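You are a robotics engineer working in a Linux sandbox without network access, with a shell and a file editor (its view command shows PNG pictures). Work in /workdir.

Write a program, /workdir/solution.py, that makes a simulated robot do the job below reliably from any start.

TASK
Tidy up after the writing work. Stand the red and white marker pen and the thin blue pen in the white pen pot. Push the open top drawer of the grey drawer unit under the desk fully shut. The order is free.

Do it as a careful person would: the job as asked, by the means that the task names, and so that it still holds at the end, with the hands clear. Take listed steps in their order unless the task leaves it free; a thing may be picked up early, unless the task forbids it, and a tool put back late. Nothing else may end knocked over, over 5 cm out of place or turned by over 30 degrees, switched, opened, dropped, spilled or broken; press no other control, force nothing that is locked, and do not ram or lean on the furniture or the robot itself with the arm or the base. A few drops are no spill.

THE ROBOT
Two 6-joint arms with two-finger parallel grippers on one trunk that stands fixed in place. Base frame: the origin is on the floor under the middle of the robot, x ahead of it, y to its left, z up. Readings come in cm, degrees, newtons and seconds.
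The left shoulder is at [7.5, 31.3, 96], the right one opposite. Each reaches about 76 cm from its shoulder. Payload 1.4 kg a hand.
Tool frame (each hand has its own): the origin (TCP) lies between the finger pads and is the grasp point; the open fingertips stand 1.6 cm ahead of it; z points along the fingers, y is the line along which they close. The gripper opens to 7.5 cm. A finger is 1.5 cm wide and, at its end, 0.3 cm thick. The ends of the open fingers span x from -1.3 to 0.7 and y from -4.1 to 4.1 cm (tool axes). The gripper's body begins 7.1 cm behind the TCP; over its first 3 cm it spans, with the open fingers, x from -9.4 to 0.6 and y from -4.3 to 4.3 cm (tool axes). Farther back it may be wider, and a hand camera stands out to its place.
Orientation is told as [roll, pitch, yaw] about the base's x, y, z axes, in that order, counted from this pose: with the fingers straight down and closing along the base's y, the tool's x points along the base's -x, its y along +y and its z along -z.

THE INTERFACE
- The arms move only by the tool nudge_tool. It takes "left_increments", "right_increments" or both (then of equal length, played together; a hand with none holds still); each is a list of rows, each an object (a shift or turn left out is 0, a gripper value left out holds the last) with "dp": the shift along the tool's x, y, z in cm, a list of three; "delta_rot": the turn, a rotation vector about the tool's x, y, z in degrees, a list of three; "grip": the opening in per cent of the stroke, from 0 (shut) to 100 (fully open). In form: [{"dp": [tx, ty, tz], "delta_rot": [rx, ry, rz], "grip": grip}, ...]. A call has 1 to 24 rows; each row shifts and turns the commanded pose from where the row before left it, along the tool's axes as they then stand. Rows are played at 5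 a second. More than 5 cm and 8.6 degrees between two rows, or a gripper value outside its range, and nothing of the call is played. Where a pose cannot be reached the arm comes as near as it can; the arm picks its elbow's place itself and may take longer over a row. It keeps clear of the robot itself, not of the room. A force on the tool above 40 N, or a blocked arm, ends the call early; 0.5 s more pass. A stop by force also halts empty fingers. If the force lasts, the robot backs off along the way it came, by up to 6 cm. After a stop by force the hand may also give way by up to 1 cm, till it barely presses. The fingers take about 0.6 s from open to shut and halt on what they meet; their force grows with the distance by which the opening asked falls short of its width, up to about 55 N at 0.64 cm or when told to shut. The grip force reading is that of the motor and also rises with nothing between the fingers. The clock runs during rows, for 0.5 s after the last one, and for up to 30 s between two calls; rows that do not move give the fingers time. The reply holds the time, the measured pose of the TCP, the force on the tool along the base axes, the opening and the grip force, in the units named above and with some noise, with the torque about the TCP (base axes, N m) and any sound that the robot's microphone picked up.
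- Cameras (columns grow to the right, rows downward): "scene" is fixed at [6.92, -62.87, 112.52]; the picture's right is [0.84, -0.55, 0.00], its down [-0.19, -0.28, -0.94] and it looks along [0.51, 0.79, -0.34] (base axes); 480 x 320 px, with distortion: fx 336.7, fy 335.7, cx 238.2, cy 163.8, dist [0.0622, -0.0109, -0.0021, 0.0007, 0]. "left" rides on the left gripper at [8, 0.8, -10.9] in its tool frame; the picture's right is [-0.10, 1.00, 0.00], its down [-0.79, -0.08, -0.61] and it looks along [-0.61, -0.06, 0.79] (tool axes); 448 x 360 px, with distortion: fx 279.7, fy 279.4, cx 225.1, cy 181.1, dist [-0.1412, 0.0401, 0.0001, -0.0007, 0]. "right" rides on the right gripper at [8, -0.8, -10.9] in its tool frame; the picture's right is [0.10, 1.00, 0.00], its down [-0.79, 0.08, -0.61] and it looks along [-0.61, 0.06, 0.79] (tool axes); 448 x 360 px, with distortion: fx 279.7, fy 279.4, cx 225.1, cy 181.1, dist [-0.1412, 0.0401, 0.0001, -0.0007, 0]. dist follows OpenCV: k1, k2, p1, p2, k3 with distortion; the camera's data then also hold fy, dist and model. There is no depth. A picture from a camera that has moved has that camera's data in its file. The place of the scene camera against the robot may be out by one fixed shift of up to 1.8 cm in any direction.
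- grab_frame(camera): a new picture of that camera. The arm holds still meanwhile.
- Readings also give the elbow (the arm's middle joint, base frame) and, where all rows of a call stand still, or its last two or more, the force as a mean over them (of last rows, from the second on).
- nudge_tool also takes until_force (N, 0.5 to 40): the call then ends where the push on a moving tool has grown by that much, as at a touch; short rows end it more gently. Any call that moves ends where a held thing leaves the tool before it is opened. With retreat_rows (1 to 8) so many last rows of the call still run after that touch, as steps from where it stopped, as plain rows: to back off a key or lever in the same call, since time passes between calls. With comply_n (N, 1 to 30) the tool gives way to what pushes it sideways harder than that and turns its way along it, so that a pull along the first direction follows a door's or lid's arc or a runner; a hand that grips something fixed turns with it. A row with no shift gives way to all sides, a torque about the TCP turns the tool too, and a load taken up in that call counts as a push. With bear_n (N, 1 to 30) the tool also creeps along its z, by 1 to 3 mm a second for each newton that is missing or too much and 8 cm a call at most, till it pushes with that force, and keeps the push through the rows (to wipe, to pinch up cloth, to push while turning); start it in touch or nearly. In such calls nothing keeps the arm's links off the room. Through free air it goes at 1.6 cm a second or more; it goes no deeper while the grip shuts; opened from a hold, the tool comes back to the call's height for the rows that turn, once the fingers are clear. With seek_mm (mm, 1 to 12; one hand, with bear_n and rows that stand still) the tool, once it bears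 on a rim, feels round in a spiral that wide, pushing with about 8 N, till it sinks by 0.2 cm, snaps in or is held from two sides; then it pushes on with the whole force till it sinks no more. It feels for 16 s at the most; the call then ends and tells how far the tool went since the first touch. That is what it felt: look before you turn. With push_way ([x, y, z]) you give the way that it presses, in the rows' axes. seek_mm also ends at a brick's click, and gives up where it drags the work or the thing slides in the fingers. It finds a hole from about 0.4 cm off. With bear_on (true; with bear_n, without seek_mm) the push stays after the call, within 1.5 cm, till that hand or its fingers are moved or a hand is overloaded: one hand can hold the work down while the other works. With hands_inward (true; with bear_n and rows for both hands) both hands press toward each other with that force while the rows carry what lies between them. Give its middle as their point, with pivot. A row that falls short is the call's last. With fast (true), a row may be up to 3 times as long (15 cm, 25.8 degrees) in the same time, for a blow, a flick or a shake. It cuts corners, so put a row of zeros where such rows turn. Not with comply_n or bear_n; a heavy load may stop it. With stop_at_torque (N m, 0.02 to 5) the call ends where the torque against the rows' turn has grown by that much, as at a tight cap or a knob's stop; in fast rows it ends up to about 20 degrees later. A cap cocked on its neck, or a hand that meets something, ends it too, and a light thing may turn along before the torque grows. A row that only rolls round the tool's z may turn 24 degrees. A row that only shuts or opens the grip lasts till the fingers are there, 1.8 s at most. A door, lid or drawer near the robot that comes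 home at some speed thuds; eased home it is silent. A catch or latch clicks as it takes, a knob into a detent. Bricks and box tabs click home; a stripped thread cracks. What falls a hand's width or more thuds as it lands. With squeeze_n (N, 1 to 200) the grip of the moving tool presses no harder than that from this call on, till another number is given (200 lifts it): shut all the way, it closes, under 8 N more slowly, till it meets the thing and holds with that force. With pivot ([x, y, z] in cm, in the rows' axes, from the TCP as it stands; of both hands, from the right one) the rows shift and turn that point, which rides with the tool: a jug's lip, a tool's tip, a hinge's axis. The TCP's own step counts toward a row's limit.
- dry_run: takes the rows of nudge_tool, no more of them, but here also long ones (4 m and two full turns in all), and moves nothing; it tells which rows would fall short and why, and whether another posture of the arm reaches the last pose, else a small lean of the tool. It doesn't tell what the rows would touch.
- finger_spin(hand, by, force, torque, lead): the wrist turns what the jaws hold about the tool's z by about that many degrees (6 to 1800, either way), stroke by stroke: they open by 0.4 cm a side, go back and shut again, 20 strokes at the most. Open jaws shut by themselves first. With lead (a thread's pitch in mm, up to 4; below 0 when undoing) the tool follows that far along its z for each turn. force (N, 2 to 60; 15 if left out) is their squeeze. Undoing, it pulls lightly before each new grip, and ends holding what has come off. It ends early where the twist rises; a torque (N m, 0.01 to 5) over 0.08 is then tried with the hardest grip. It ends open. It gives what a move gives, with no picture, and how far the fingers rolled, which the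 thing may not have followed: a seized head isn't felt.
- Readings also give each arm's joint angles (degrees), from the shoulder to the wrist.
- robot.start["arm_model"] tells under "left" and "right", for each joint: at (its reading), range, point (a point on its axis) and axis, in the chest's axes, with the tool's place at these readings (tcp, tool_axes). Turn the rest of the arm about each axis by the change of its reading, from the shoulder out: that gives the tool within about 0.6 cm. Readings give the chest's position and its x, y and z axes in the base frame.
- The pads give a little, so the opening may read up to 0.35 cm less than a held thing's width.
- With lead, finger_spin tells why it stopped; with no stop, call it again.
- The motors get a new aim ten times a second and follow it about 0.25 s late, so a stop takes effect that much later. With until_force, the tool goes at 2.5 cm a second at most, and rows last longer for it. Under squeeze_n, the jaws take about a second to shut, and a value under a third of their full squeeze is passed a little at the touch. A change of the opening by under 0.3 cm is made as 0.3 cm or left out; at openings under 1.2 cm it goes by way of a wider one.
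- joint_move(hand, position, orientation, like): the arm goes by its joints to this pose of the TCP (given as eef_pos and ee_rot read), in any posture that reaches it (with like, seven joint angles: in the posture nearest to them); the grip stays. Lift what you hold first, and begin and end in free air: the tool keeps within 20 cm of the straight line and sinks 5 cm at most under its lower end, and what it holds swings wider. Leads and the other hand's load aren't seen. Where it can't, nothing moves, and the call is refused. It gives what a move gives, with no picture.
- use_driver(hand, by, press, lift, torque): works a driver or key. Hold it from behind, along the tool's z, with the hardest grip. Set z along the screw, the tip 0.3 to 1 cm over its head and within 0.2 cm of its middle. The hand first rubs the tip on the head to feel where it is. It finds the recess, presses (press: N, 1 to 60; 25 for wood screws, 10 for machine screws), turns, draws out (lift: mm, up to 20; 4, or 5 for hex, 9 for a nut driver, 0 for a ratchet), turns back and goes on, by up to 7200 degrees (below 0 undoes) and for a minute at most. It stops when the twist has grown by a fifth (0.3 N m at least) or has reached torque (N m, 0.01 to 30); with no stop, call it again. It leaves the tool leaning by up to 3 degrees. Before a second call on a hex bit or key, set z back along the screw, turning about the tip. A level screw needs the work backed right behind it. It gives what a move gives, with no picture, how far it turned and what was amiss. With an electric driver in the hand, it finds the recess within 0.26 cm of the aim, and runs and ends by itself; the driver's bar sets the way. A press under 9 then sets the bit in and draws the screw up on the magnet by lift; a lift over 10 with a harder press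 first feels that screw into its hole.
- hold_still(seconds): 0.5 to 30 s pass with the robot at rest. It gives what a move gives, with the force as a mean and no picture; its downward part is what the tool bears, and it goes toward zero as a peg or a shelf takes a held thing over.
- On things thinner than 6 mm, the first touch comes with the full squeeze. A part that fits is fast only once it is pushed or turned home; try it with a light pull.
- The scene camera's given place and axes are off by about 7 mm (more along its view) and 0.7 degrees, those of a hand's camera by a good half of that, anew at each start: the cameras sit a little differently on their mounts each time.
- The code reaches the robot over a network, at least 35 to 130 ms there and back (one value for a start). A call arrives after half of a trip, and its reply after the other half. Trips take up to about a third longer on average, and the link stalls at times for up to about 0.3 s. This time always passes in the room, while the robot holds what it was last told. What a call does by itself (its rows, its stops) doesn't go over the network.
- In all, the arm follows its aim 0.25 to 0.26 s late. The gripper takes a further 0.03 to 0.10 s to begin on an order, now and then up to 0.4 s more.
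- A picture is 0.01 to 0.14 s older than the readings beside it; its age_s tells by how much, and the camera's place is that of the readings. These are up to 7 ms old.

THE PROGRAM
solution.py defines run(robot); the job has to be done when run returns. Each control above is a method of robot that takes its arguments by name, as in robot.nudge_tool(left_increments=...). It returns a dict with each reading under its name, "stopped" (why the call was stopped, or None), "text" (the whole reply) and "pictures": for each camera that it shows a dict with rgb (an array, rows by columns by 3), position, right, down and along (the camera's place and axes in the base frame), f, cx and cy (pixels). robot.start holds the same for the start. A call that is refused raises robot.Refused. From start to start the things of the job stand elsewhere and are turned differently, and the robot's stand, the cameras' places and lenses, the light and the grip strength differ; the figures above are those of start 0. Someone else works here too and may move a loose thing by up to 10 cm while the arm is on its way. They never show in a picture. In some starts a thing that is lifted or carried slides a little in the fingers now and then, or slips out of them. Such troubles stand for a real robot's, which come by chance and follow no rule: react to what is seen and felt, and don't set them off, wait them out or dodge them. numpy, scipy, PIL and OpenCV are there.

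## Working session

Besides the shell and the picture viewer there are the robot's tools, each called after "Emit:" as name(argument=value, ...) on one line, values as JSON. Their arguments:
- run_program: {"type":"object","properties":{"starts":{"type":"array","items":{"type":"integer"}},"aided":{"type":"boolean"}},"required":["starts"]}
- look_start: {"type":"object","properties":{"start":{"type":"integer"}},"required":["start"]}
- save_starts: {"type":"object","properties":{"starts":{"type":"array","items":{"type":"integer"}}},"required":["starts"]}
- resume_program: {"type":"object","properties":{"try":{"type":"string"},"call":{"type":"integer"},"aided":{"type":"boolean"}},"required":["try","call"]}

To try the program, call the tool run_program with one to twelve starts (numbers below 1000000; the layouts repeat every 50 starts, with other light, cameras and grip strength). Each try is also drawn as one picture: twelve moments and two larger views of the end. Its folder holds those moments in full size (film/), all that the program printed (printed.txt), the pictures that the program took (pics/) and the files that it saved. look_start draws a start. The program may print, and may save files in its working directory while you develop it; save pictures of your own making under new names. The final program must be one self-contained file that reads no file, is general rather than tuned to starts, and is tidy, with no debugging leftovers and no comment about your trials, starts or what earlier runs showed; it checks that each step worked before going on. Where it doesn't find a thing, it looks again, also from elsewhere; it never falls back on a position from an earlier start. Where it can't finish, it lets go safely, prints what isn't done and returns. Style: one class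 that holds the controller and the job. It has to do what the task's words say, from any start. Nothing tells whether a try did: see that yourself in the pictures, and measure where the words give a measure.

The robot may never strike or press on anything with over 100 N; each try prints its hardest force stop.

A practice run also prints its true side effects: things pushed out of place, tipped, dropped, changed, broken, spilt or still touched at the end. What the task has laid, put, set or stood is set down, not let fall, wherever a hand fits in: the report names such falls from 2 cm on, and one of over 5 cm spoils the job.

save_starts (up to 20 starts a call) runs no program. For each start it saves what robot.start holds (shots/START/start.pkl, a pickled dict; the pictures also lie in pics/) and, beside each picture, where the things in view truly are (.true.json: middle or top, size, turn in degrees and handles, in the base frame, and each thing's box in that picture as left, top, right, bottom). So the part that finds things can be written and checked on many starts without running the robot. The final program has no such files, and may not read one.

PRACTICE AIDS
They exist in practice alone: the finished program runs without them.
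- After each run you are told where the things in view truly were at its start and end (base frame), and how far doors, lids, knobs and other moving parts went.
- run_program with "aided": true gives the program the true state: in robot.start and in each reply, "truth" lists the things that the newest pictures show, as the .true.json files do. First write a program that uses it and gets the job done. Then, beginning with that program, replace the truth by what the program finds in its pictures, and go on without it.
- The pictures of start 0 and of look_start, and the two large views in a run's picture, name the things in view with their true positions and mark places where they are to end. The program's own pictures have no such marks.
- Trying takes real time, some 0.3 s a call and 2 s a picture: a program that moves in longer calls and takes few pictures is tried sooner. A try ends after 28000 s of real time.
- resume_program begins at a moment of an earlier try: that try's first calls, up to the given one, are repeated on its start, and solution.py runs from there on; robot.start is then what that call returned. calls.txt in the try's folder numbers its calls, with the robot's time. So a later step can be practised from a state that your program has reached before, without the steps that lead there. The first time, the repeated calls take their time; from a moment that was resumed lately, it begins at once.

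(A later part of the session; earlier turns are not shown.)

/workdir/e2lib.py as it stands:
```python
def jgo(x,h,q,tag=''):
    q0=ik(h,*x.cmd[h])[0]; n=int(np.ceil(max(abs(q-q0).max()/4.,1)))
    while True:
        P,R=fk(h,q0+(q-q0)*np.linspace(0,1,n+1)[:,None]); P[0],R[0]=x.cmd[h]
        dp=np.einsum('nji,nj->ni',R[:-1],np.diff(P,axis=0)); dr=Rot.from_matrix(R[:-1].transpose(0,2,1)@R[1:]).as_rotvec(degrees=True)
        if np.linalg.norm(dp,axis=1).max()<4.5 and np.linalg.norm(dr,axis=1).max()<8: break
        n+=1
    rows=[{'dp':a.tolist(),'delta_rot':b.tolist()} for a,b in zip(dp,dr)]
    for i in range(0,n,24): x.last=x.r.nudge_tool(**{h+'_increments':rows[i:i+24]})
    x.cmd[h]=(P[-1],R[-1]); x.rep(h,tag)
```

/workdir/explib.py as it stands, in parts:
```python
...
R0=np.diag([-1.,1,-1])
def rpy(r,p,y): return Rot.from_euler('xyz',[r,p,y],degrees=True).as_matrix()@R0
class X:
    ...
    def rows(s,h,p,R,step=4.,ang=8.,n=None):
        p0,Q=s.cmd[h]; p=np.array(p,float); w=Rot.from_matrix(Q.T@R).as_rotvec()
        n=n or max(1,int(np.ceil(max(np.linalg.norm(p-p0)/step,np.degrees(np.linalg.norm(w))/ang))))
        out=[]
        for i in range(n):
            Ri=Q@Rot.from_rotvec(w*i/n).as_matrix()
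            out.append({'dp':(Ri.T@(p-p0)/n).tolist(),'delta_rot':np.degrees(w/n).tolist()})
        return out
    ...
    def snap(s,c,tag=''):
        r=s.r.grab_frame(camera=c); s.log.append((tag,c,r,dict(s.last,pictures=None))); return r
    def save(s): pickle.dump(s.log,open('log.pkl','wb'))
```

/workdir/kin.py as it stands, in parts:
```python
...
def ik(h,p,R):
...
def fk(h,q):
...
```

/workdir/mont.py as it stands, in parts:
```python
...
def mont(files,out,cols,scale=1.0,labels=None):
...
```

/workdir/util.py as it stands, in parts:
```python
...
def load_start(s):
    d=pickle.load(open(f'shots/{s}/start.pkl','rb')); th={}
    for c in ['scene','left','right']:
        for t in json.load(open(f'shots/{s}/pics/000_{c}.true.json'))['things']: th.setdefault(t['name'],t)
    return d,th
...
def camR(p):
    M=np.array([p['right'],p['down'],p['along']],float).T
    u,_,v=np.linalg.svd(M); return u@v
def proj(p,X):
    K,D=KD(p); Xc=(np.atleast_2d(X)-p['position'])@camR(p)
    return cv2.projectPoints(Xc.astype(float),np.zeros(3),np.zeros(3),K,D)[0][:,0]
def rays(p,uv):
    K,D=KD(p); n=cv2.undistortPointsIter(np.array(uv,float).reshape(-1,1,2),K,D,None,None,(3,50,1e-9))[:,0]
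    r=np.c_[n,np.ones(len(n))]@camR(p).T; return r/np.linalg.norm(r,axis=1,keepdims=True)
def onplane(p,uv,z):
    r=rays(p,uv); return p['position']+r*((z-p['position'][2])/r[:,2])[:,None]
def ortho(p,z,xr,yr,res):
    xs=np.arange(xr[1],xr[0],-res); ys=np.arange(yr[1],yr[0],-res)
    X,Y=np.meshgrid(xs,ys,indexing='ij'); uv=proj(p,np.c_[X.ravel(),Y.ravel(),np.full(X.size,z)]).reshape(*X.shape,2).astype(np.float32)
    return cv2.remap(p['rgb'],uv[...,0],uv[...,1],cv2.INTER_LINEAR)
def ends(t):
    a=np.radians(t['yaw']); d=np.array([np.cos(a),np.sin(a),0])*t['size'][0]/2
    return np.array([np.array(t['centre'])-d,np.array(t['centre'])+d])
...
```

View /workdir/v/a.png

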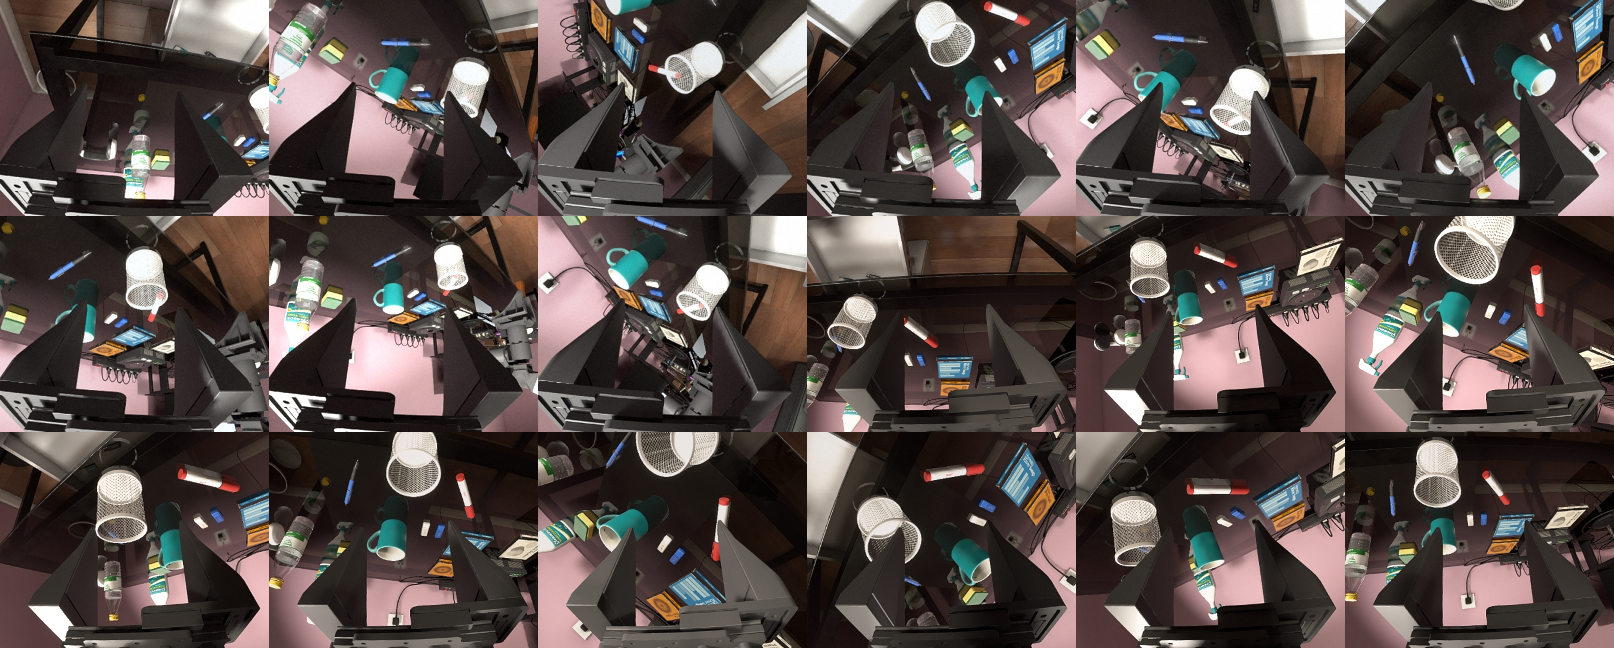

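```bash
cd /workdir; cat > ba.py <<'E'
from util import *; from explib import rpy; from kin import *
import sys, itertools
from scipy.optimize import least_squares
from scipy.sparse import lil_matrix
s=sys.argv[1]; L=[l for l in pickle.load(open(f'runs/004_start{s}/log.pkl','rb')) if l[1]!='scene']
V=[]; sift=cv2.SIFT_create(contrastThreshold=.02)
for tag,c,r,last in L:
    p=r['pictures'][c]; g=cv2.cvtColor(p['rgb'],cv2.COLOR_RGB2GRAY); g=(255*(g/255.)**.7).astype(np.uint8)
    m=np.full(g.shape,255,np.uint8)
    for poly in ([(150,130),(165,290),(0,300),(0,270),(90,170)],[(290,125),(380,210),(448,270),(448,320),(280,320)],[(0,270),(448,260),(448,360),(0,360)]): cv2.fillPoly(m,[np.int32(poly)],0)
    k,d=sift.detectAndCompute(cv2.resize(g,None,fx=2,fy=2,interpolation=cv2.INTER_CUBIC),cv2.resize(m,None,fx=2,fy=2))
    uv=np.array([q.pt for q in k])/2-.25; d=np.sqrt(d/d.sum(1,keepdims=True))
    V.append(dict(h=c,p=p,uv=uv,d=d,ray=rays(p,uv),loc=rays(p,uv)@camR(p),C=np.array(p['position']),R=camR(p),tcp=np.array(last[c+'_eef_pos']),T=rpy(*last[c+'_ee_rot'])))
bf=cv2.BFMatcher(); par={}
def find(a):
    while par.setdefault(a,a)!=a: a=par[a]
    return a
pairs=[]
for i,j in itertools.combinations(range(len(V)),2):
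    a,b=V[i],V[j]; M=[m for m,n in bf.knnMatch(a['d'],b['d'],k=2) if m.distance<.72*n.distance]
    if len(M)<8: continue
    I=np.array([m.queryIdx for m in M]); J=np.array([m.trainIdx for m in M]); t=b['C']-a['C']; t/=np.linalg.norm(t)
    e=np.einsum('ij,ij->i',np.cross(t,a['ray'][I]),b['ray'][J]); g=abs(e)<.1; I,J=I[g],J[g]
    if len(I)<8: continue
    E,inl=cv2.findEssentialMat(a['loc'][I,:2]/a['loc'][I,2:],b['loc'][J,:2]/b['loc'][J,2:],np.eye(3),cv2.RANSAC,.999,.004)
    if inl is None or inl.sum()<9: continue
    g=inl.ravel()>0; pairs.append((i,j,I[g],J[g]))
print('pairs',len(pairs),sum(len(p[2]) for p in pairs))
A=np.concatenate([np.full(len(p[2]),p[0]) for p in pairs]); B=np.concatenate([np.full(len(p[2]),p[1]) for p in pairs])
ra=np.concatenate([V[p[0]]['ray'][p[2]] for p in pairs]); rb=np.concatenate([V[p[1]]['ray'][p[3]] for p in pairs])
# landmarks with known places
_,th=load_start(int(s)); LM=[]
for i,v in enumerate(V):
    hsv=cv2.cvtColor(v['p']['rgb'],cv2.COLOR_RGB2HSV)
    red=(((hsv[...,0]<8)|(hsv[...,0]>172))&(hsv[...,1]>140)&(hsv[...,2]>110)).astype(np.uint8); blue=((abs(hsv[...,0].astype(int)-110)<7)&(hsv[...,1]>100)&(hsv[...,2]>100)).astype(np.uint8)
    Em=ends(th['marker pen']); Ep=ends(th['pen']); off=th['water bottle']['centre'][0]-81
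    for mask,Xk,size in ((red,Em[0]+(Em[1]-Em[0])*.83,4.5*1.9),(blue,Ep[0]+(Ep[1]-Ep[0])*.3,8*1.)):
        n,lab,st,cen=cv2.connectedComponentsWithStats(mask); u=proj(v['p'],Xk)[0]; dist=np.linalg.norm(Xk-v['C']); ex=size*(280/dist)**2
        c=[k for k in range(1,n) if np.linalg.norm(cen[k]-u)<35 and .55*ex<st[k,4]<1.6*ex and 3<st[k,1] and st[k,1]+st[k,3]<170 and st[k,0]>2 and st[k,0]+st[k,2]<445]
        if len(c)==1: LM.append((i,rays(v['p'],cen[c[0]])[0],Xk))
print('landmarks',len(LM))
LI=np.array([l[0] for l in LM]); LR=np.array([l[1] for l in LM]); LX=np.array([l[2] for l in LM])
C0=np.array([v['C'] for v in V]); TCP=np.array([v['tcp'] for v in V]); N=len(V)
def res(x):
    x=x.reshape(N,6); Q=Rot.from_rotvec(x[:,:3],degrees=True).as_matrix(); C=TCP+x[:,3:]+np.einsum('nij,nj->ni',Q,C0-TCP)
    a=np.einsum('nij,nj->ni',Q[A],ra); b=np.einsum('nij,nj->ni',Q[B],rb); t=C[B]-C[A]; t/=np.linalg.norm(t,axis=1,keepdims=True)
    ta=np.cross(t,a); tb=np.cross(t,b); e=(ta*b).sum(1)/np.sqrt((ta**2).sum(1)+(tb**2).sum(1))
    d=LX-C[LI]; d/=np.linalg.norm(d,axis=1,keepdims=True); l=np.cross(d,np.einsum('nij,nj->ni',Q[LI],LR))
    return np.r_[e*280/.5,l.ravel()*280/2.,(x[:,:3]/6).ravel(),(x[:,3:]/1.).ravel()]
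x=np.zeros(N*6)
for sc in (20,5,1.5): x=least_squares(res,x,loss='cauchy',f_scale=sc,max_nfev=25).x
r=res(x); print('med',np.median(abs(r[:len(A)]))*.5,'lm',np.median(abs(r[len(A):len(A)+3*len(LM)]))*2)
x=x.reshape(N,6); out=[]
for i,v in enumerate(V):
    q=ik(v['h'],v['tcp'],v['T'])[0]; n=((A==i)|(B==i)).sum(); out.append((v['h'],q,x[i],n))
    print(v['h'][0],np.round(q).astype(int),n,'rot base',np.round(x[i,:3],1),'tool',np.round(v['T'].T@x[i,:3],1),'dp',np.round(x[i,3:],1))
pickle.dump(out,open(f'ba{s}.pkl','wb'))
E
time python3 ba.py 5
```

```text
pairs 968 43653
landmarks 52
med 0.16726252317292103 lm 0.6272015110695561
r [ 0  7 95 68  0  0] 286 rot base [-1.2 -2.9  4.2] tool [ 0.4 -2.9 -4.3] dp [ 1.8 -0.4 -0.2]
r [30 10 94 44  1 58] 2608 rot base [-1.4 -3.3  3.7] tool [-1.5 -1.5 -4.7] dp [ 0.9 -0.   0.2]
r [ 30  49  36  70 -11 -35] 1661 rot base [-1.1 -2.3  4.3] tool [ 1.4 -1.8 -4.4] dp [ 0.6  1.1 -0.1]
r [ 26   3 117  18  -4 -21] 1056 rot base [-1.8 -2.9  3.9] tool [ 0.5 -2.2 -4.7] dp [1.  0.7 0.6]
r [25 29 85 37  6 97] 501 rot base [-1.4 -3.1  4. ] tool [-1.7 -0.1 -5. ] dp [ 0.7 -0.2 -0. ]
r [ 6 42 61 60 43 41] 2146 rot base [-1.2 -4.5  3.5] tool [ 0.1 -0.8 -5.8] dp [ 1.   0.3 -0.3]
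r [ 36   7 107  23  -1 -73] 1572 rot base [-1.5 -3.2  3.5] tool [ 1.7 -0.7 -4.6] dp [0.1 0.8 0.3]
r [ 16  -9 114  33  30  92] 2121 rot base [-1.7 -4.5  3.2] tool [-1.2  0.1 -5.6] dp [ 0.7 -0.2  0. ]
r [  8   6 106  27  30  49] 2708 rot base [-2.  -4.2  3.2] tool [-1.1 -0.7 -5.5] dp [1.1 0.1 0.4]
r [40 43 41 77 -8 83] 2240 rot base [-0.9 -2.6  4. ] tool [-1.9 -1.1 -4.4] dp [ 0.6 -0.  -0.3]
r [ 42  37  36  78 -10  26] 2701 rot base [-1.1 -2.8  3.8] tool [-0.4 -2.1 -4.3] dp [ 0.5  0.7 -0. ]
r [ 4 34 55 71 36  5] 2110 rot base [-1.5 -4.2  3.7] tool [ 0.3 -1.  -5.7] dp [1.2 0.5 0. ]
r [ 38  23  94  33 -14 -23] 1625 rot base [-1.3 -2.5  3.9] tool [ 1.1 -1.9 -4.2] dp [0.7 0.8 0. ]
r [38 15 77 50  7 61] 2300 rot base [-1.2 -3.8  3.6] tool [-1.2 -1.1 -5.1] dp [0.4 0.3 0.1]
r [43 18 80 46 -6 -6] 2448 rot base [-1.1 -3.1  3.7] tool [ 0.4 -1.9 -4.5] dp [0.3 0.8 0.2]
r [19 47 34 79 12 65] 1604 rot base [-1.3 -3.4  4.2] tool [-1.3 -1.3 -5.2] dp [ 0.8  0.1 -0.3]
r [24  2 99 39 11 29] 2477 rot base [-1.6 -3.7  3.3] tool [-0.7 -1.7 -4.9] dp [1.  0.2 0.5]
r [25 50 33 62 16 25] 2968 rot base [-1.4 -3.7  3.4] tool [-0.2 -1.5 -5. ] dp [0.7 0.5 0.2]
r [32 32 60 67  7 -1] 2274 rot base [-0.6 -3.3  4. ] tool [ 0.7 -2.  -4.8] dp [ 0.8  0.7 -0.2]
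r [40 47 39 63  1 46] 2142 rot base [-1.2 -3.3  3.8] tool [-0.7 -1.7 -4.8] dp [ 0.5  0.4 -0.2]
r [ 8 50 42 64 30  1] 1099 rot base [-1.4 -3.8  3.7] tool [ 0.3 -1.  -5.4] dp [1.1 0.7 0.2]
r [  7   7  82  65  20 -19] 1661 rot base [-1.5 -3.7  3.8] tool [ 0.7 -1.7 -5.3] dp [1.3 0.4 0.4]
r [ 13   3 101  39  33  52] 2864 rot base [-1.6 -4.5  3. ] tool [-0.8 -0.9 -5.5] dp [ 1.  -0.1  0.2]
r [ 40  51  36  66  -2 -23] 1775 rot base [-0.8 -2.8  4. ] tool [ 1.1 -1.5 -4.6] dp [ 0.2  0.9 -0.2]
r [ 35   5 106  29  -7 -39] 2021 rot base [-1.5 -2.9  3.9] tool [ 1.2 -1.9 -4.6] dp [0.5 1.  0.3]
r [44 24 89 29 -1 43] 1104 rot base [-1.2 -3.5  3.5] tool [-1.  -1.6 -4.8] dp [0.6 0.3 0.1]
r [ 34  27  61  62  -7 -24] 2701 rot base [-1.1 -2.8  4.2] tool [ 1.  -2.  -4.6] dp [0.5 1.1 0. ]
l [ 0  7 95 68  0  0] 564 rot base [-1.5  1.9  4.4] tool [ 0.7  1.9 -4.6] dp [-0.9 -1.  -0.4]
l [-14  26  89  27 -12  44] 404 rot base [-1.5  3.8  3.8] tool [ 1.3  1.9 -5. ] dp [-0.5  0.5 -0.9]
l [-18  37  53  62  -1  51] 541 rot base [-1.4  3.2  3.9] tool [ 2.1  1.5 -4.6] dp [-0.4  0.7 -0.8]
l [-18  -9 108  45  10   3] 1954 rot base [-1.8  2.2  3.5] tool [-0.1  2.2 -3.8] dp [-0.7 -0.3 -1. ]
l [-35  11  93  43  28  20] 2373 rot base [-1.1  1.8  3.4] tool [ 0.7  2.5 -3. ] dp [-0.3  0.4 -0.9]
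l [-35  29  91  32  38  68] 1219 rot base [-0.9  1.7  3.4] tool [ 2.8  1.2 -2.5] dp [ 0.1  0.8 -0.7]
l [-19  22  90  36   0 -41] 1807 rot base [-0.9  2.5  3.7] tool [-1.7  1.2 -4. ] dp [-0.2 -0.3 -0.7]
l [-38   2  82  77  15   2] 1853 rot base [-0.3  1.8  4.1] tool [-0.   2.3 -3.9] dp [-0.5  0.  -0.6]
l [-25  32  73  52   8  10] 1456 rot base [-0.8  2.4  3.8] tool [ 0.6  2.4 -3.9] dp [-0.6  0.1 -0.5]
l [-21  16  99  38  -2  14] 1353 rot base [-1.   2.9  3.8] tool [ 0.4  2.1 -4.4] dp [-0.6 -0.1 -0.8]
l [-16  -1 104  40   3   2] 2169 rot base [-1.8  2.6  3.4] tool [-0.   2.1 -4. ] dp [-0.7 -0.4 -0.9]
l [-29  20  93  31  27  88] 804 rot base [-1.3  2.4  3.6] tool [ 3.2  0.4 -3.1] dp [-0.   1.  -0.9]
l [-29  45  36  80   8 -39] 1390 rot base [-0.2  1.9  4.1] tool [-1.6  1.5 -4. ] dp [-0.1  0.1 -0.4]
l [-20  25  78  46 -12  67] 628 rot base [-0.7  3.7  3.7] tool [ 2.1  1.1 -4.7] dp [-0.3  0.4 -1.1]
l [-12  33  50  67 -22 -56] 1099 rot base [-0.9  3.3  3.9] tool [-1.3  0.3 -5. ] dp [-0.  -0.2 -0.3]
l [ -4  38  67  54 -24 -44] 1220 rot base [-1.2  3.4  4.1] tool [-0.9  0.8 -5.3] dp [-0.2 -0.4 -0.1]
l [-12  49  47  66 -22 -50] 980 rot base [-0.5  3.3  4.4] tool [-1.1  0.6 -5.4] dp [ 0.   0.1 -0.1]
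l [-37  17 105  23  20 -91] 1646 rot base [-0.3  1.7  3.7] tool [-2.4 -1.2 -3.2] dp [ 0.6  0.1 -0.8]
l [-31  43  56  68  28  23] 1593 rot base [-0.7  1.5  3.6] tool [ 1.5  2.2 -3. ] dp [-0.3  0.3 -0.4]
l [ -8  34  53  69 -20 -54] 1396 rot base [-1.1  3.2  4. ] tool [-1.3  0.6 -5. ] dp [-0.1 -0.3 -0.4]
l [-25  36  58  68  -4  24] 781 rot base [-0.3  3.   4.4] tool [ 1.1  2.  -4.8] dp [-0.3  0.4 -0.3]
l [-14   9 113  22   6  23] 1054 rot base [-2.1  2.6  3.3] tool [ 1.1  2.3 -3.9] dp [-0.7 -0.2 -1. ]
l [ -1  38  55  69 -39 -39] 655 rot base [-1.1  3.9  3.9] tool [-0.3  0.3 -5.6] dp [-0.1 -0.5  0.1]
l [-26  18 106  17   3 -95] 1619 rot base [-0.6  2.6  4. ] tool [-2.1 -1.4 -4.1] dp [ 0.6  0.1 -0.7]
l [-33  19  76  66  22 -36] 1904 rot base [-0.5  1.3  4. ] tool [-1.5  1.7 -3.5] dp [-0.2  0.  -0.6]
l [-31  -1  98  58  21 -26] 1751 rot base [-0.7  1.4  3.6] tool [-1.2  1.8 -3.3] dp [-0.4 -0.3 -0.8]
l [-24  23  79  43  -6  93] 320 rot base [-0.7  3.6  3.7] tool [ 2.6  0.3 -4.4] dp [-0.1  0.7 -1.2]
real	4m38.008s
user	6m14.985s
sys	0m16.096s
```

```bash
cd /workdir; cat > fitj.py <<'E'
from util import *; from kin import *; import sys
from scipy.optimize import least_squares
O=pickle.load(open(f'ba{sys.argv[1]}.pkl','rb'))
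H=np.array([o[0] for o in O]); Q=np.array([o[1] for o in O]); X=np.array([o[2] for o in O])
def model(x,sag):
    out=np.zeros((len(O),6))
    for k,h in enumerate(['right','left']):
        m=H==h; q=Q[m]; p0,R0=fk(h,q); d=np.tile(x[k*6:k*6+6],(m.sum(),1))
        if sag:
            r=np.hypot(p0[:,0]-6,abs(p0[:,1])-30)/50; d[:,1]+=x[19]*r; d[:,2]+=x[20]*(r-26.4/50*np.sin(np.radians(q[:,1]))); d[:,3]+=x[21]*np.sin(np.radians(q[:,1:4].sum(1))); d[:,4]+=x[22]*np.sin(np.radians(q[:,4]))
        p,R=fk(h,q+d); G=Rot.from_rotvec(x[12:15],degrees=True).as_matrix(); c=np.array([62,8,76.])
        out[m,:3]=Rot.from_matrix(G@R@R0.transpose(0,2,1)).as_rotvec(degrees=True); out[m,3:]=((p-c)@G.T)*(1+x[18]/100)+c+x[15:18]-p0
    return out
for sag in (0,1):
    f=lambda x:np.r_[((model(x,sag)-X)/[.2,.2,.2,.15,.15,.15]).ravel(),x[:12]/4,x[12:15]/.7,x[15:18]/.3,x[18]/1,x[19:]/2]
    x=least_squares(f,np.zeros(23),loss='soft_l1').x
    print('R',np.round(x[:6],2),'L',np.round(x[6:12],2),'gauge',np.round(x[12:19],2),'sag',np.round(x[19:],2)); print(' rms',np.round((model(x,sag)-X).std(0),2))
E
python3 fitj.py 5; (OMP_NUM_THREADS=1 python3 ba.py 13 > ba13.txt 2>&1 &)
```

```text
R [ 1.64  1.33 -1.14 -1.73 -0.43 -2.72] L [ 1.4   0.23  0.41  2.54 -0.39 -2.9 ] gauge [-0.51 -0.91  0.14  0.76 -1.2   0.45 -0.31] sag [0. 0. 0. 0.]
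 rms [0.21 0.28 0.2  0.22 0.28 0.15]
R [ 1.72  0.59 -1.08 -1.69 -0.21 -2.56] L [ 1.5  -0.57  0.64  2.58 -0.61 -2.9 ] gauge [-0.45 -1.44  0.13  1.1  -1.23  0.84 -0.45] sag [ 0.94  0.02  0.48 -0.74]
 rms [0.14 0.22 0.18 0.21 0.27 0.16]
```

```bash
cd /workdir; cat > t4.py <<'E'
from util import *; from mont import *; from explib import rpy
L=[l for l in pickle.load(open('runs/004_start5/log.pkl','rb')) if l[1]!='scene']; O=pickle.load(open('ba5.pkl','rb')); _,th=load_start(5)
def fixed(i):
    tag,c,r,last=L[i]; p=dict(r['pictures'][c]); x=O[i][2]; Q=Rot.from_rotvec(x[:3],degrees=True).as_matrix(); t=np.array(last[c+'_eef_pos'])
    p['position']=t+x[3:]+Q@(p['position']-t)
    for k in ('right','down','along'): p[k]=Q@p[k]
    return p
ims=[]
for n,idx in (('pen',[5,11,15,17,19,20]),('marker pen',[31,33,36,39,42,45])):
    E=ends(th[n]); c=E.mean(0); d=(E[1]-E[0]); d/=np.linalg.norm(d)
    for i in idx:
        p=fixed(i); v=c-p['position']; w=np.cross(d,v); w/=np.linalg.norm(w)
        a,b=np.meshgrid(np.arange(-9,9,.025),np.arange(-2,2,.025)); uv=proj(p,c+a.reshape(-1,1)*d+b.reshape(-1,1)*w).reshape(*a.shape,2).astype(np.float32)
        im=cv2.remap(p['rgb'],uv[...,0],uv[...,1],cv2.INTER_CUBIC)[...,::-1].copy()
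        for k in range(-8,9): cv2.line(im,(int((k+9)*40),0),(int((k+9)*40),12 if k else 30),(0,255,0))
        ims.append(im)
mont(ims,'v/a.png',2,1)
ims=[]
for s in (4,8):
    d,_=load_start(s); ims.append(cv2.resize(d['pictures']['scene']['rgb'][100:,200:,::-1],None,fx=3,fy=3,interpolation=cv2.INTER_CUBIC))
mont([(255*(i/255.)**.7).astype(np.uint8) for i in ims],'v/b.png',2,1)
E
python3 t4.py
```

```text
(no output)
```

View /workdir/v/a.png

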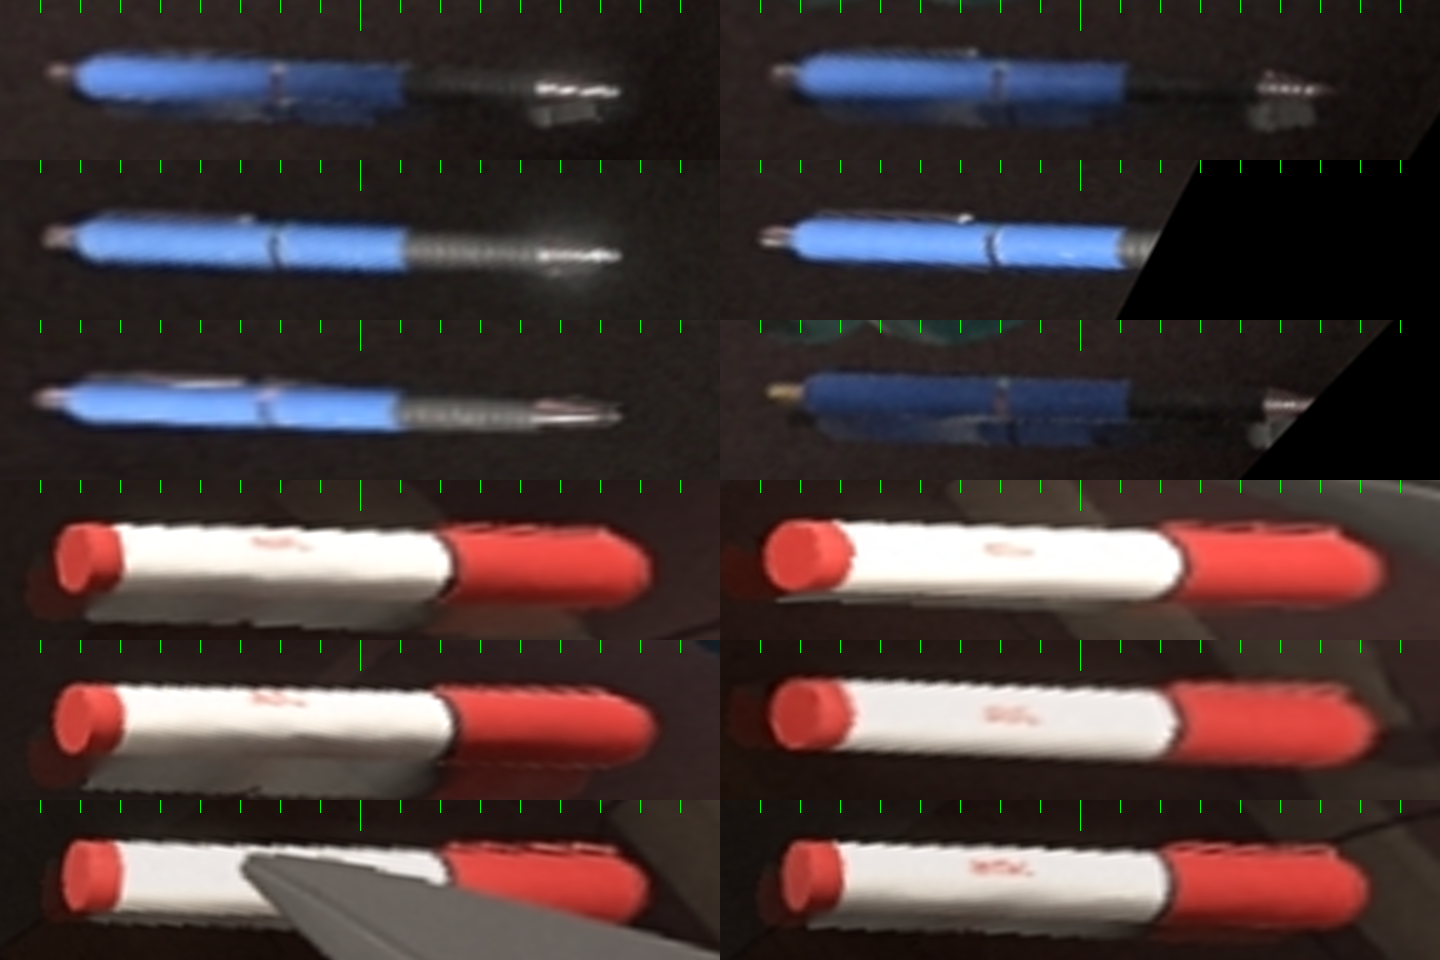

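View /workdir/v/b.png

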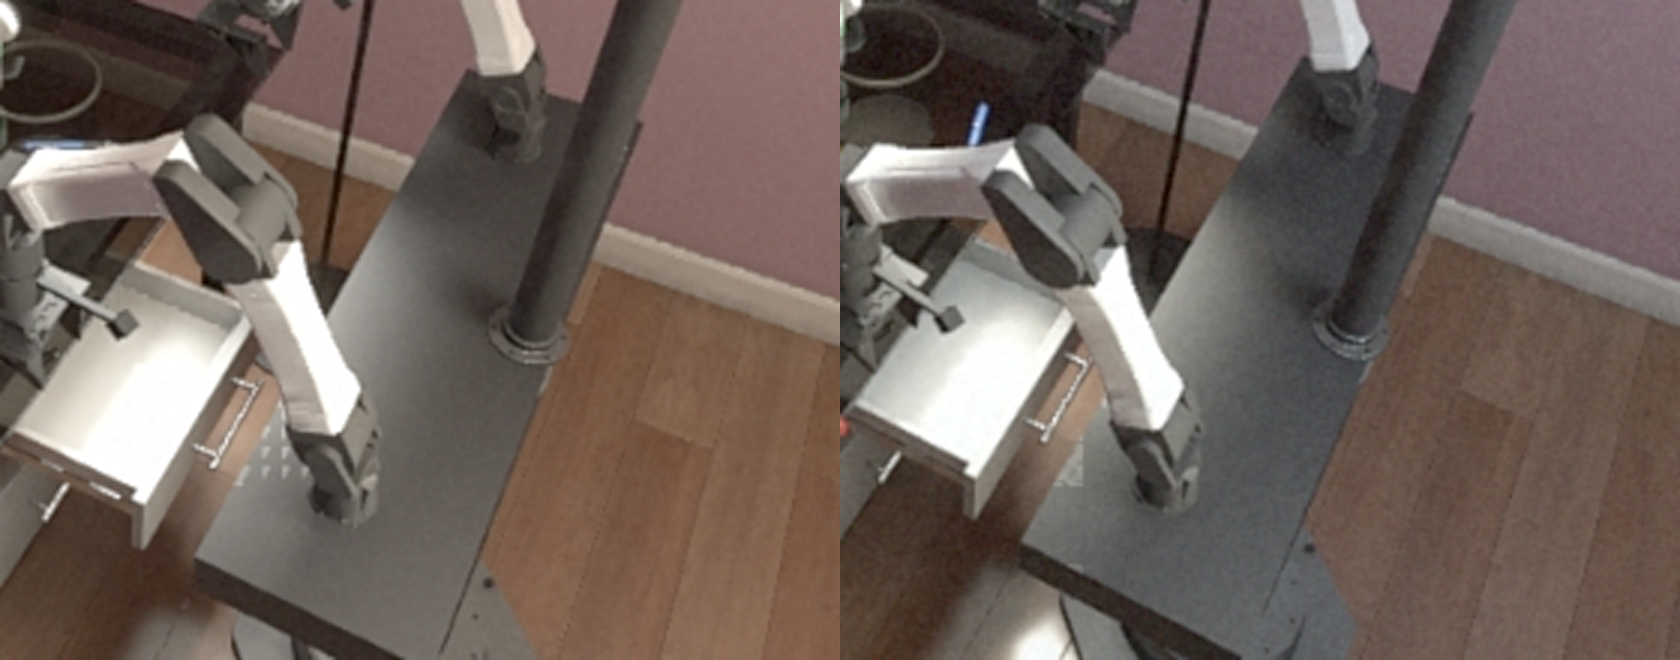

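```bash
cd /workdir; cat > t5.py <<'E'
from util import *; from mont import *
for s,px,low in ((4,[(196,562),(470,72),(640,122),(345,512),(515,148)],(197,590)),(8,[(1022-840,542),(1303-840,58),(1472-840,114),(1168-840,500),(1345-840,138)],(1023-840,572))):
    d,_=load_start(s); p=d['pictures']['scene']; f=lambda a:np.array(a)/3+[200-.33,100-.33]
    print(np.round(onplane(p,f(px),89.3),1).tolist(), [np.round(onplane(p,f([low]),z)[0],1).tolist() for z in (80,82,84)])
    print('drawer corner',[np.round(onplane(p,f([(134,503) if s==4 else (966-840,478)]),z)[0],1).tolist() for z in (55,57,59)],[np.round(onplane(p,f([(138,547) if s==4 else (974-840,517)]),z)[0],1).tolist() for z in (42,44,46)])
ims=[]
for s in (5,34,13,7,25,9):
    d,th=load_start(s); p=d['pictures']['scene']; h=th['top drawer unit drawer']['handles'][0]
    im=ortho(p,57,(h[0]-10,h[0]+30),(h[1]-30,h[1]+30),.1)[...,::-1].copy()
    for y in range(-25,26,5): cv2.line(im,(300-10*y,0),(300-10*y,400),(0,150,0))
    for x in range(-5,30,5): cv2.line(im,(0,300-10*x),(600,300-10*x),(0,150,0) if x else (0,255,255))
    ims.append(im)
mont(ims,'v/a.png',3,1)
E
python3 t5.py; cat ba13.txt | head -3; python3 fitj.py 13
```

```text
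[[15.2, 46.8, 89.3], [16.6, -37.7, 89.3], [-5.8, -38.5, 89.3], [4.9, 34.5, 89.3], [6.6, -25.8, 89.3]] [[15.7, 44.7, 80.0], [15.3, 45.7, 82.0], [14.9, 46.7, 84.0]]
drawer corner [[33.6, 25.4, 55.0], [33.0, 26.5, 57.0], [32.4, 27.6, 59.0]] [[33.5, 24.1, 42.0], [33.0, 25.2, 44.0], [32.4, 26.2, 46.0]]
[[15.4, 46.3, 89.3], [13.8, -35.7, 89.3], [-8.7, -35.5, 89.3], [4.5, 35.0, 89.3], [4.3, -23.6, 89.3]] [[15.6, 45.0, 80.0], [15.2, 45.9, 82.0], [14.9, 46.8, 84.0]]
drawer corner [[32.6, 25.7, 55.0], [32.1, 26.7, 57.0], [31.6, 27.7, 59.0]] [[32.1, 24.1, 42.0], [31.6, 25.0, 44.0], [31.1, 26.0, 46.0]]Traceback (most recent call last):
  File "/workdir/fitj.py", line 3, in <module>
    O=pickle.load(open(f'ba{sys.argv[1]}.pkl','rb'))
                  ~~~~^^^^^^^^^^^^^^^^^^^^^^^^^^^^^
FileNotFoundError: [Errno 2] No such file or directory: 'ba13.pkl'
```

View /workdir/v/a.png

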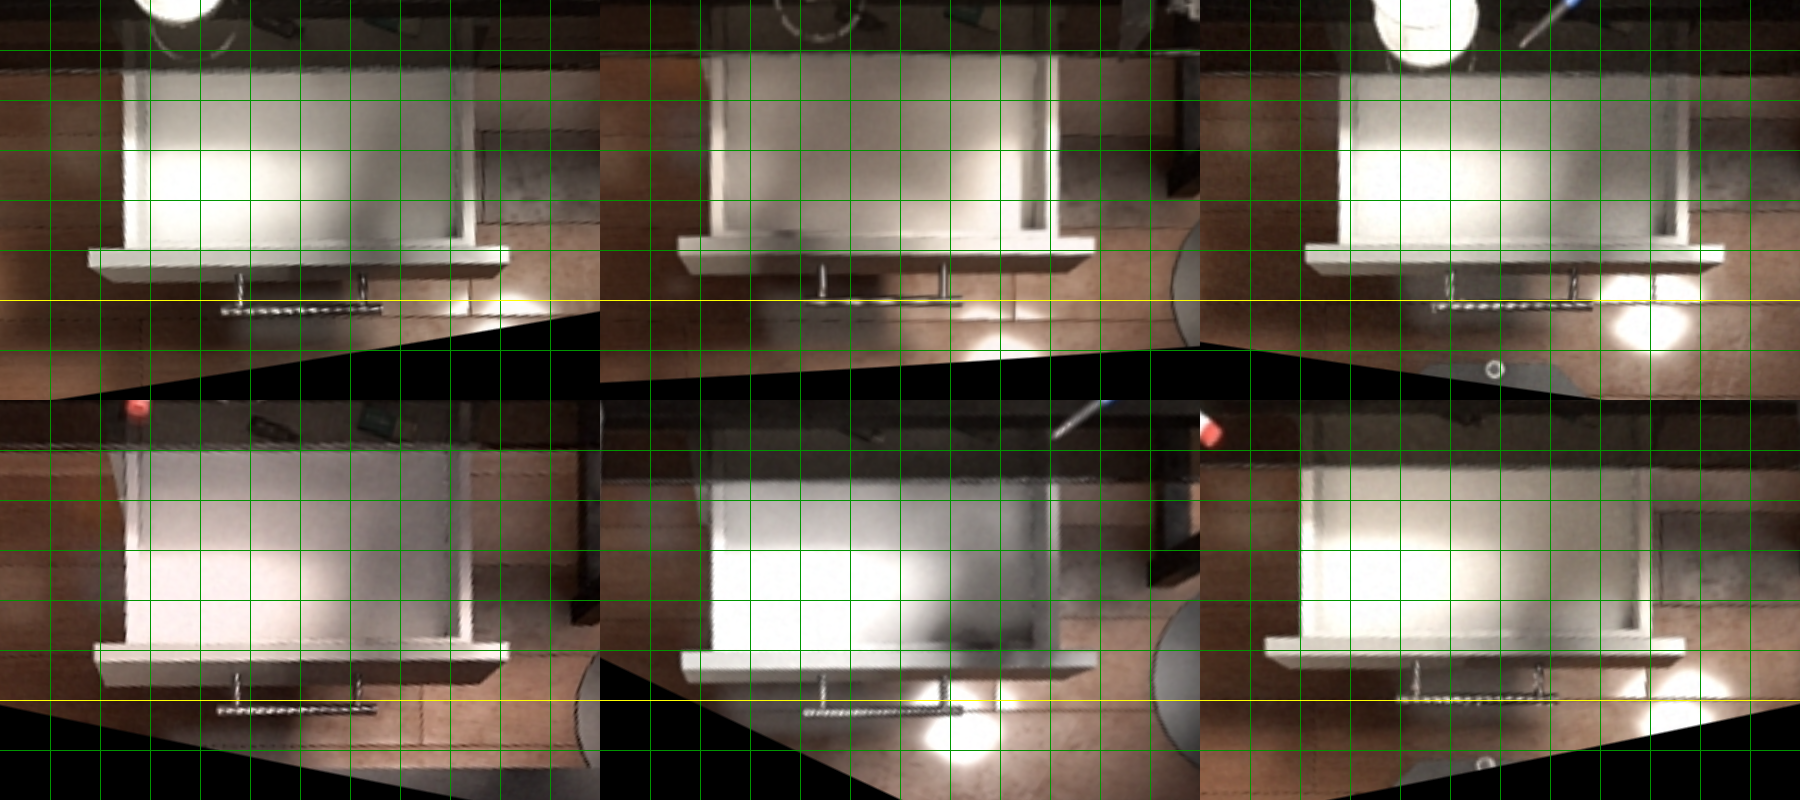

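```bash
cd /workdir; pkill -f ba.py; cat > design.py <<'E'
from kin import *; import itertools
rng=np.random.default_rng(1)
MR={'right':np.array([[.10,1,0],[-.79,.08,-.61],[-.61,.06,.79]]).T,'left':np.array([[-.10,1,0],[-.79,-.08,-.61],[-.61,-.06,.79]]).T}
for k in MR: u,_,v=np.linalg.svd(MR[k]); MR[k]=u@v
MP={'right':np.array([8,-.8,-10.9]),'left':np.array([8,.8,-10.9])}
MIR=np.array([-1,1,1,1,-1,-1])
def cam(h,q,x):
    p,R=fk(h,q+x[:6]); return p+R@(MP[h]+x[9:12]),R@Rot.from_rotvec(x[6:9],degrees=True).as_matrix()@MR[h]
def vis(C,R,X):
    L=(X-C)@R; u=L[:,0]/L[:,2]; v=L[:,1]/L[:,2]
    return (L[:,2]>0)&(abs(u)<.8)&(v>-.64)&((v<-.14)|((v<.3)&((abs(u)<.18)|(abs(u)>.45+v*.8))))
PTS=np.r_[np.c_[rng.uniform(72,105,50),rng.uniform(-35,50,50),rng.uniform(76,84,50)],np.c_[rng.uniform(48,68,14),rng.uniform(-15,28,14),rng.uniform(76,83,14)]]
STRIP=np.array([[x,y,76.] for x in range(42,76,4) for y in range(-36,44,5)])
DRAW=np.array([[x,y,57.] for x in (25,31,36) for y in (-30,-22,-10,0,10,20,25)])
cands=[]
while len(cands)<500:
    q=np.array([rng.uniform(-5,50),rng.uniform(-15,55),rng.uniform(35,125),rng.uniform(10,80),rng.uniform(-45,45),rng.uniform(-95,95)])
    p,R=fk('right',q); low=min((p+R@np.array(v))[2] for v in ([0,0,2],[10,0,-12],[-9,5,-7],[-9,-5,-7])); c=p+R@MP['right']
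    if low<93 or p[0]>56 or p[0]<30 or p[2]>110 or p[1]>0 or c[1]>2 or c[0]<20: continue
    C,Q=cam('right',q,np.zeros(12))
    if vis(C,Q,PTS).sum()<18 : continue
    cands.append(q)
def jac(h,q):
    C,R=cam(h,q,np.zeros(12)); J=np.zeros((6,12))
    for k in range(12):
        x=np.zeros(12); x[k]=1e-3; C2,R2=cam(h,q,x); J[:3,k]=Rot.from_matrix(R2@R.T).as_rotvec()*1e3; J[3:,k]=(C2-C)*1e3
    return C,R,J,vis(C,R,PTS),vis(C,R,STRIP)
INFO=[[jac('right',q),jac('left',q*MIR)] for q in cands]
WORK=[ik('right',np.array(p),Rot.from_euler('xyz',e,degrees=True).as_matrix()@np.diag([-1.,1,-1]))[0] for p,e in (([58,-10,77],[0,-40,20]),([50,-15,77],[0,0,-70]),([50,-15,77],[0,0,100]),([60,5,88],[0,-65,35]),([58,-10,77],[30,-10,90]))]
def tj(h,q): return np.array([(fk(h,q+1e-3*e)[0]-fk(h,q)[0])*1e3 for e in np.eye(6)]).T
WJ=[(0,tj('right',q)) for q in WORK]+[(1,tj('left',q*MIR)) for q in WORK]
FIX=[np.array(q,float) for q in ([0,7,95,68,0,0],)]
def score(sel,show=False):
    V=[(k,INFO[i][k]) for i in sel for k in (0,1)]; n=len(V); m=24+6*n
    H=np.diag(1/np.r_[([1.5]*5+[2.5]+[.3]*3+[.25]*3)*2,([.15]*3+[.1]*3)*n]**2)
    for (a,(ka,A)),(b,(kb,B)) in itertools.combinations(enumerate(V),2):
        X=PTS[A[3]&B[3]]
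        if len(X)<4: continue
        ra=X-A[0]; da=np.linalg.norm(ra,axis=1)[:,None]; rb=X-B[0]; db=np.linalg.norm(rb,axis=1)[:,None]; ra=ra/da; rb=rb/db
        w=np.exp(-(np.arccos(np.clip((ra*rb).sum(1),-1,1))/.6)**2)[:,None]
        nn=np.cross(ra,rb); nn/=np.linalg.norm(nn,axis=1)[:,None]+1e-9
        Ja=np.c_[np.cross(ra,nn)*da,nn]; Jb=-np.c_[np.cross(rb,nn)*db,nn]; J=np.zeros((len(X),m)); S=np.array([np.pi/180]*3+[1]*3)
        J[:,12*ka:12*ka+12]+=Ja@A[2]; J[:,12*kb:12*kb+12]+=Jb@B[2]; J[:,24+6*a:30+6*a]=Ja*S; J[:,24+6*b:30+6*b]=Jb*S
        J*=w/(np.hypot(da,db)*1.5/280); H+=J.T@J
    Cv=np.linalg.inv(H); e=np.mean([np.diag(J@Cv[12*k:12*k+6,12*k:12*k+6]@J.T) for k,J in WJ],0)
    cov=sum(v[4].astype(int) for _,v in V)
    if show: print(np.sqrt(e),np.sqrt(np.diag(Cv))[:12].round(2),(cov<3).mean()); print(cov.reshape(9,-1))
    return np.sqrt(e.sum())+1.5*np.clip(3-cov,0,None).mean()
sel=list(range(5)); best=score(sel)
for it in range(2500):
    s=list(sel); s[it%5]=rng.integers(len(cands)); c=score(s)
    if c<best: sel,best=s,c
score(sel,True)
for i in sel: print(np.round(cands[i]).astype(int).tolist(),np.round(fk('right',cands[i])[0]),np.round(INFO[i][0][0]),INFO[i][0][3].sum())
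for q in ([20,-5,100,80,-10,10],[35,0,100,78,0,35],[30,0,100,80,0,30],[25,10,95,80,10,25],[10,10,95,75,20,-40],[15,15,90,75,15,-70]):
    C,R=cam('right',np.array(q,float),np.zeros(12)); print(q,np.round(fk('right',np.array(q,float))[0]),np.round(C),vis(C,R,DRAW).reshape(3,-1).astype(int).tolist())
E
time OMP_NUM_THREADS=1 python3 design.py
```

```text
[0.19176789 0.27305399 0.35069757] [0.3  0.46 0.84 0.74 0.27 0.4  0.15 0.15 0.29 0.15 0.14 0.18] 0.006944444444444444
[[ 4  4  4  4  4  5  4  6  4  5  4  4  4  4  4  3]
 [ 5  5  5  5  6  6  7  6  7  6  6  6  5  5  5  5]
 [ 5  5  5  5  6  6  8  8  8  7  6  6  5  5  5  4]
 [ 3  4  4  4  6  7  8 10  9  7  6  6  4  4  3  3]
 [ 4  4  4  5  6  7  9 10 10  8  6  5  4  4  4  2]
 [ 3  3  3  4  6  9 10 10 10  9  7  5  3  3  3  3]
 [ 3  3  3  5  7  9  9 10  9  9  8  5  4  3  3  3]
 [ 3  3  4  5  7  8  7  7  8  8  8  4  4  4  3  3]
 [ 3  4  4  5  8  8  7  6  7  7  8  7  3  4  4  3]]
[44, -5, 91, 61, -24, -11] [ 35. -13. 109.] [ 24. -20. 114.] 55
[27, 49, 40, 71, 22, -16] [48. -3. 97.] [ 43. -13. 103.] 22
[22, 16, 69, 68, 7, 79] [ 44.  -8. 108.] [ 34.  -5. 118.] 40
[18, -7, 106, 51, 26, 10] [ 33. -13. 103.] [ 23. -20. 108.] 45
[48, 31, 73, 77, -39, 59] [37. -6. 96.] [ 25.  -2. 100.] 33
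[20, -5, 100, 80, -10, 10] [ 28. -24. 102.] [ 19. -25. 112.] [[0, 0, 1, 1, 0, 0, 0], [1, 1, 1, 1, 1, 0, 0], [1, 1, 1, 1, 1, 0, 0]]
[35, 0, 100, 78, 0, 35] [ 25. -14. 100.] [ 16. -15. 111.] [[1, 1, 1, 1, 1, 1, 1], [1, 1, 1, 1, 1, 1, 1], [1, 1, 1, 1, 1, 1, 1]]
[30, 0, 100, 80, 0, 30] [ 25. -16. 100.] [ 17. -17. 111.] [[1, 1, 1, 1, 1, 1, 0], [1, 1, 1, 1, 1, 1, 1], [1, 1, 1, 1, 1, 1, 1]]
[25, 10, 95, 80, 10, 25] [ 27. -15.  98.] [ 21. -17. 110.] [[1, 1, 1, 1, 1, 1, 1], [1, 1, 1, 1, 1, 1, 1], [1, 1, 1, 1, 1, 1, 1]]
[10, 10, 95, 75, 20, -40] [ 33. -22.  97.] [ 30. -32. 106.] [[0, 0, 0, 1, 1, 1, 1], [0, 0, 1, 1, 1, 1, 1], [0, 0, 1, 1, 1, 1, 1]]
[15, 15, 90, 75, 15, -70] [ 37. -21.  96.] [ 38. -32. 105.] [[0, 0, 1, 1, 1, 1, 1], [0, 0, 1, 1, 1, 1, 1], [0, 0, 1, 1, 1, 1, 1]]
real	0m17.318s
user	0m17.183s
sys	0m0.112s
```

```bash
cd /workdir; cat > e3.py <<'E'
def run(robot):
    x=X(robot); MIR=np.array([-1,1,1,1,-1,-1])
    S=[[30,0,100,80,0,30],[48,31,73,77,-39,59],[22,16,69,68,7,79],[27,49,40,71,22,-16],[18,-7,106,51,26,10],[44,-5,91,61,-24,-11]]
    for h in ('right','left'):
        m=MIR if h=='left' else 1
        for q in S: jgo(x,h,np.array(q,float)*m); x.snap(h)
        jgo(x,h,np.array([0,0,100,60,0,0.]))
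    x.snap('scene')
    print(repr(robot.dry_run(right_increments=x.rows('right',[45,-30,95],rpy(0,-20,0),n=3))))
    x.save()
E
cat explib.py kin.py e2lib.py e3.py | sed 's/x.cmd\[h\]=(P\[-1\],R\[-1\]); x.rep(h,tag)/x.cmd[h]=(P[-1],R[-1])/' > solution.py
```

```text
(no output)
```

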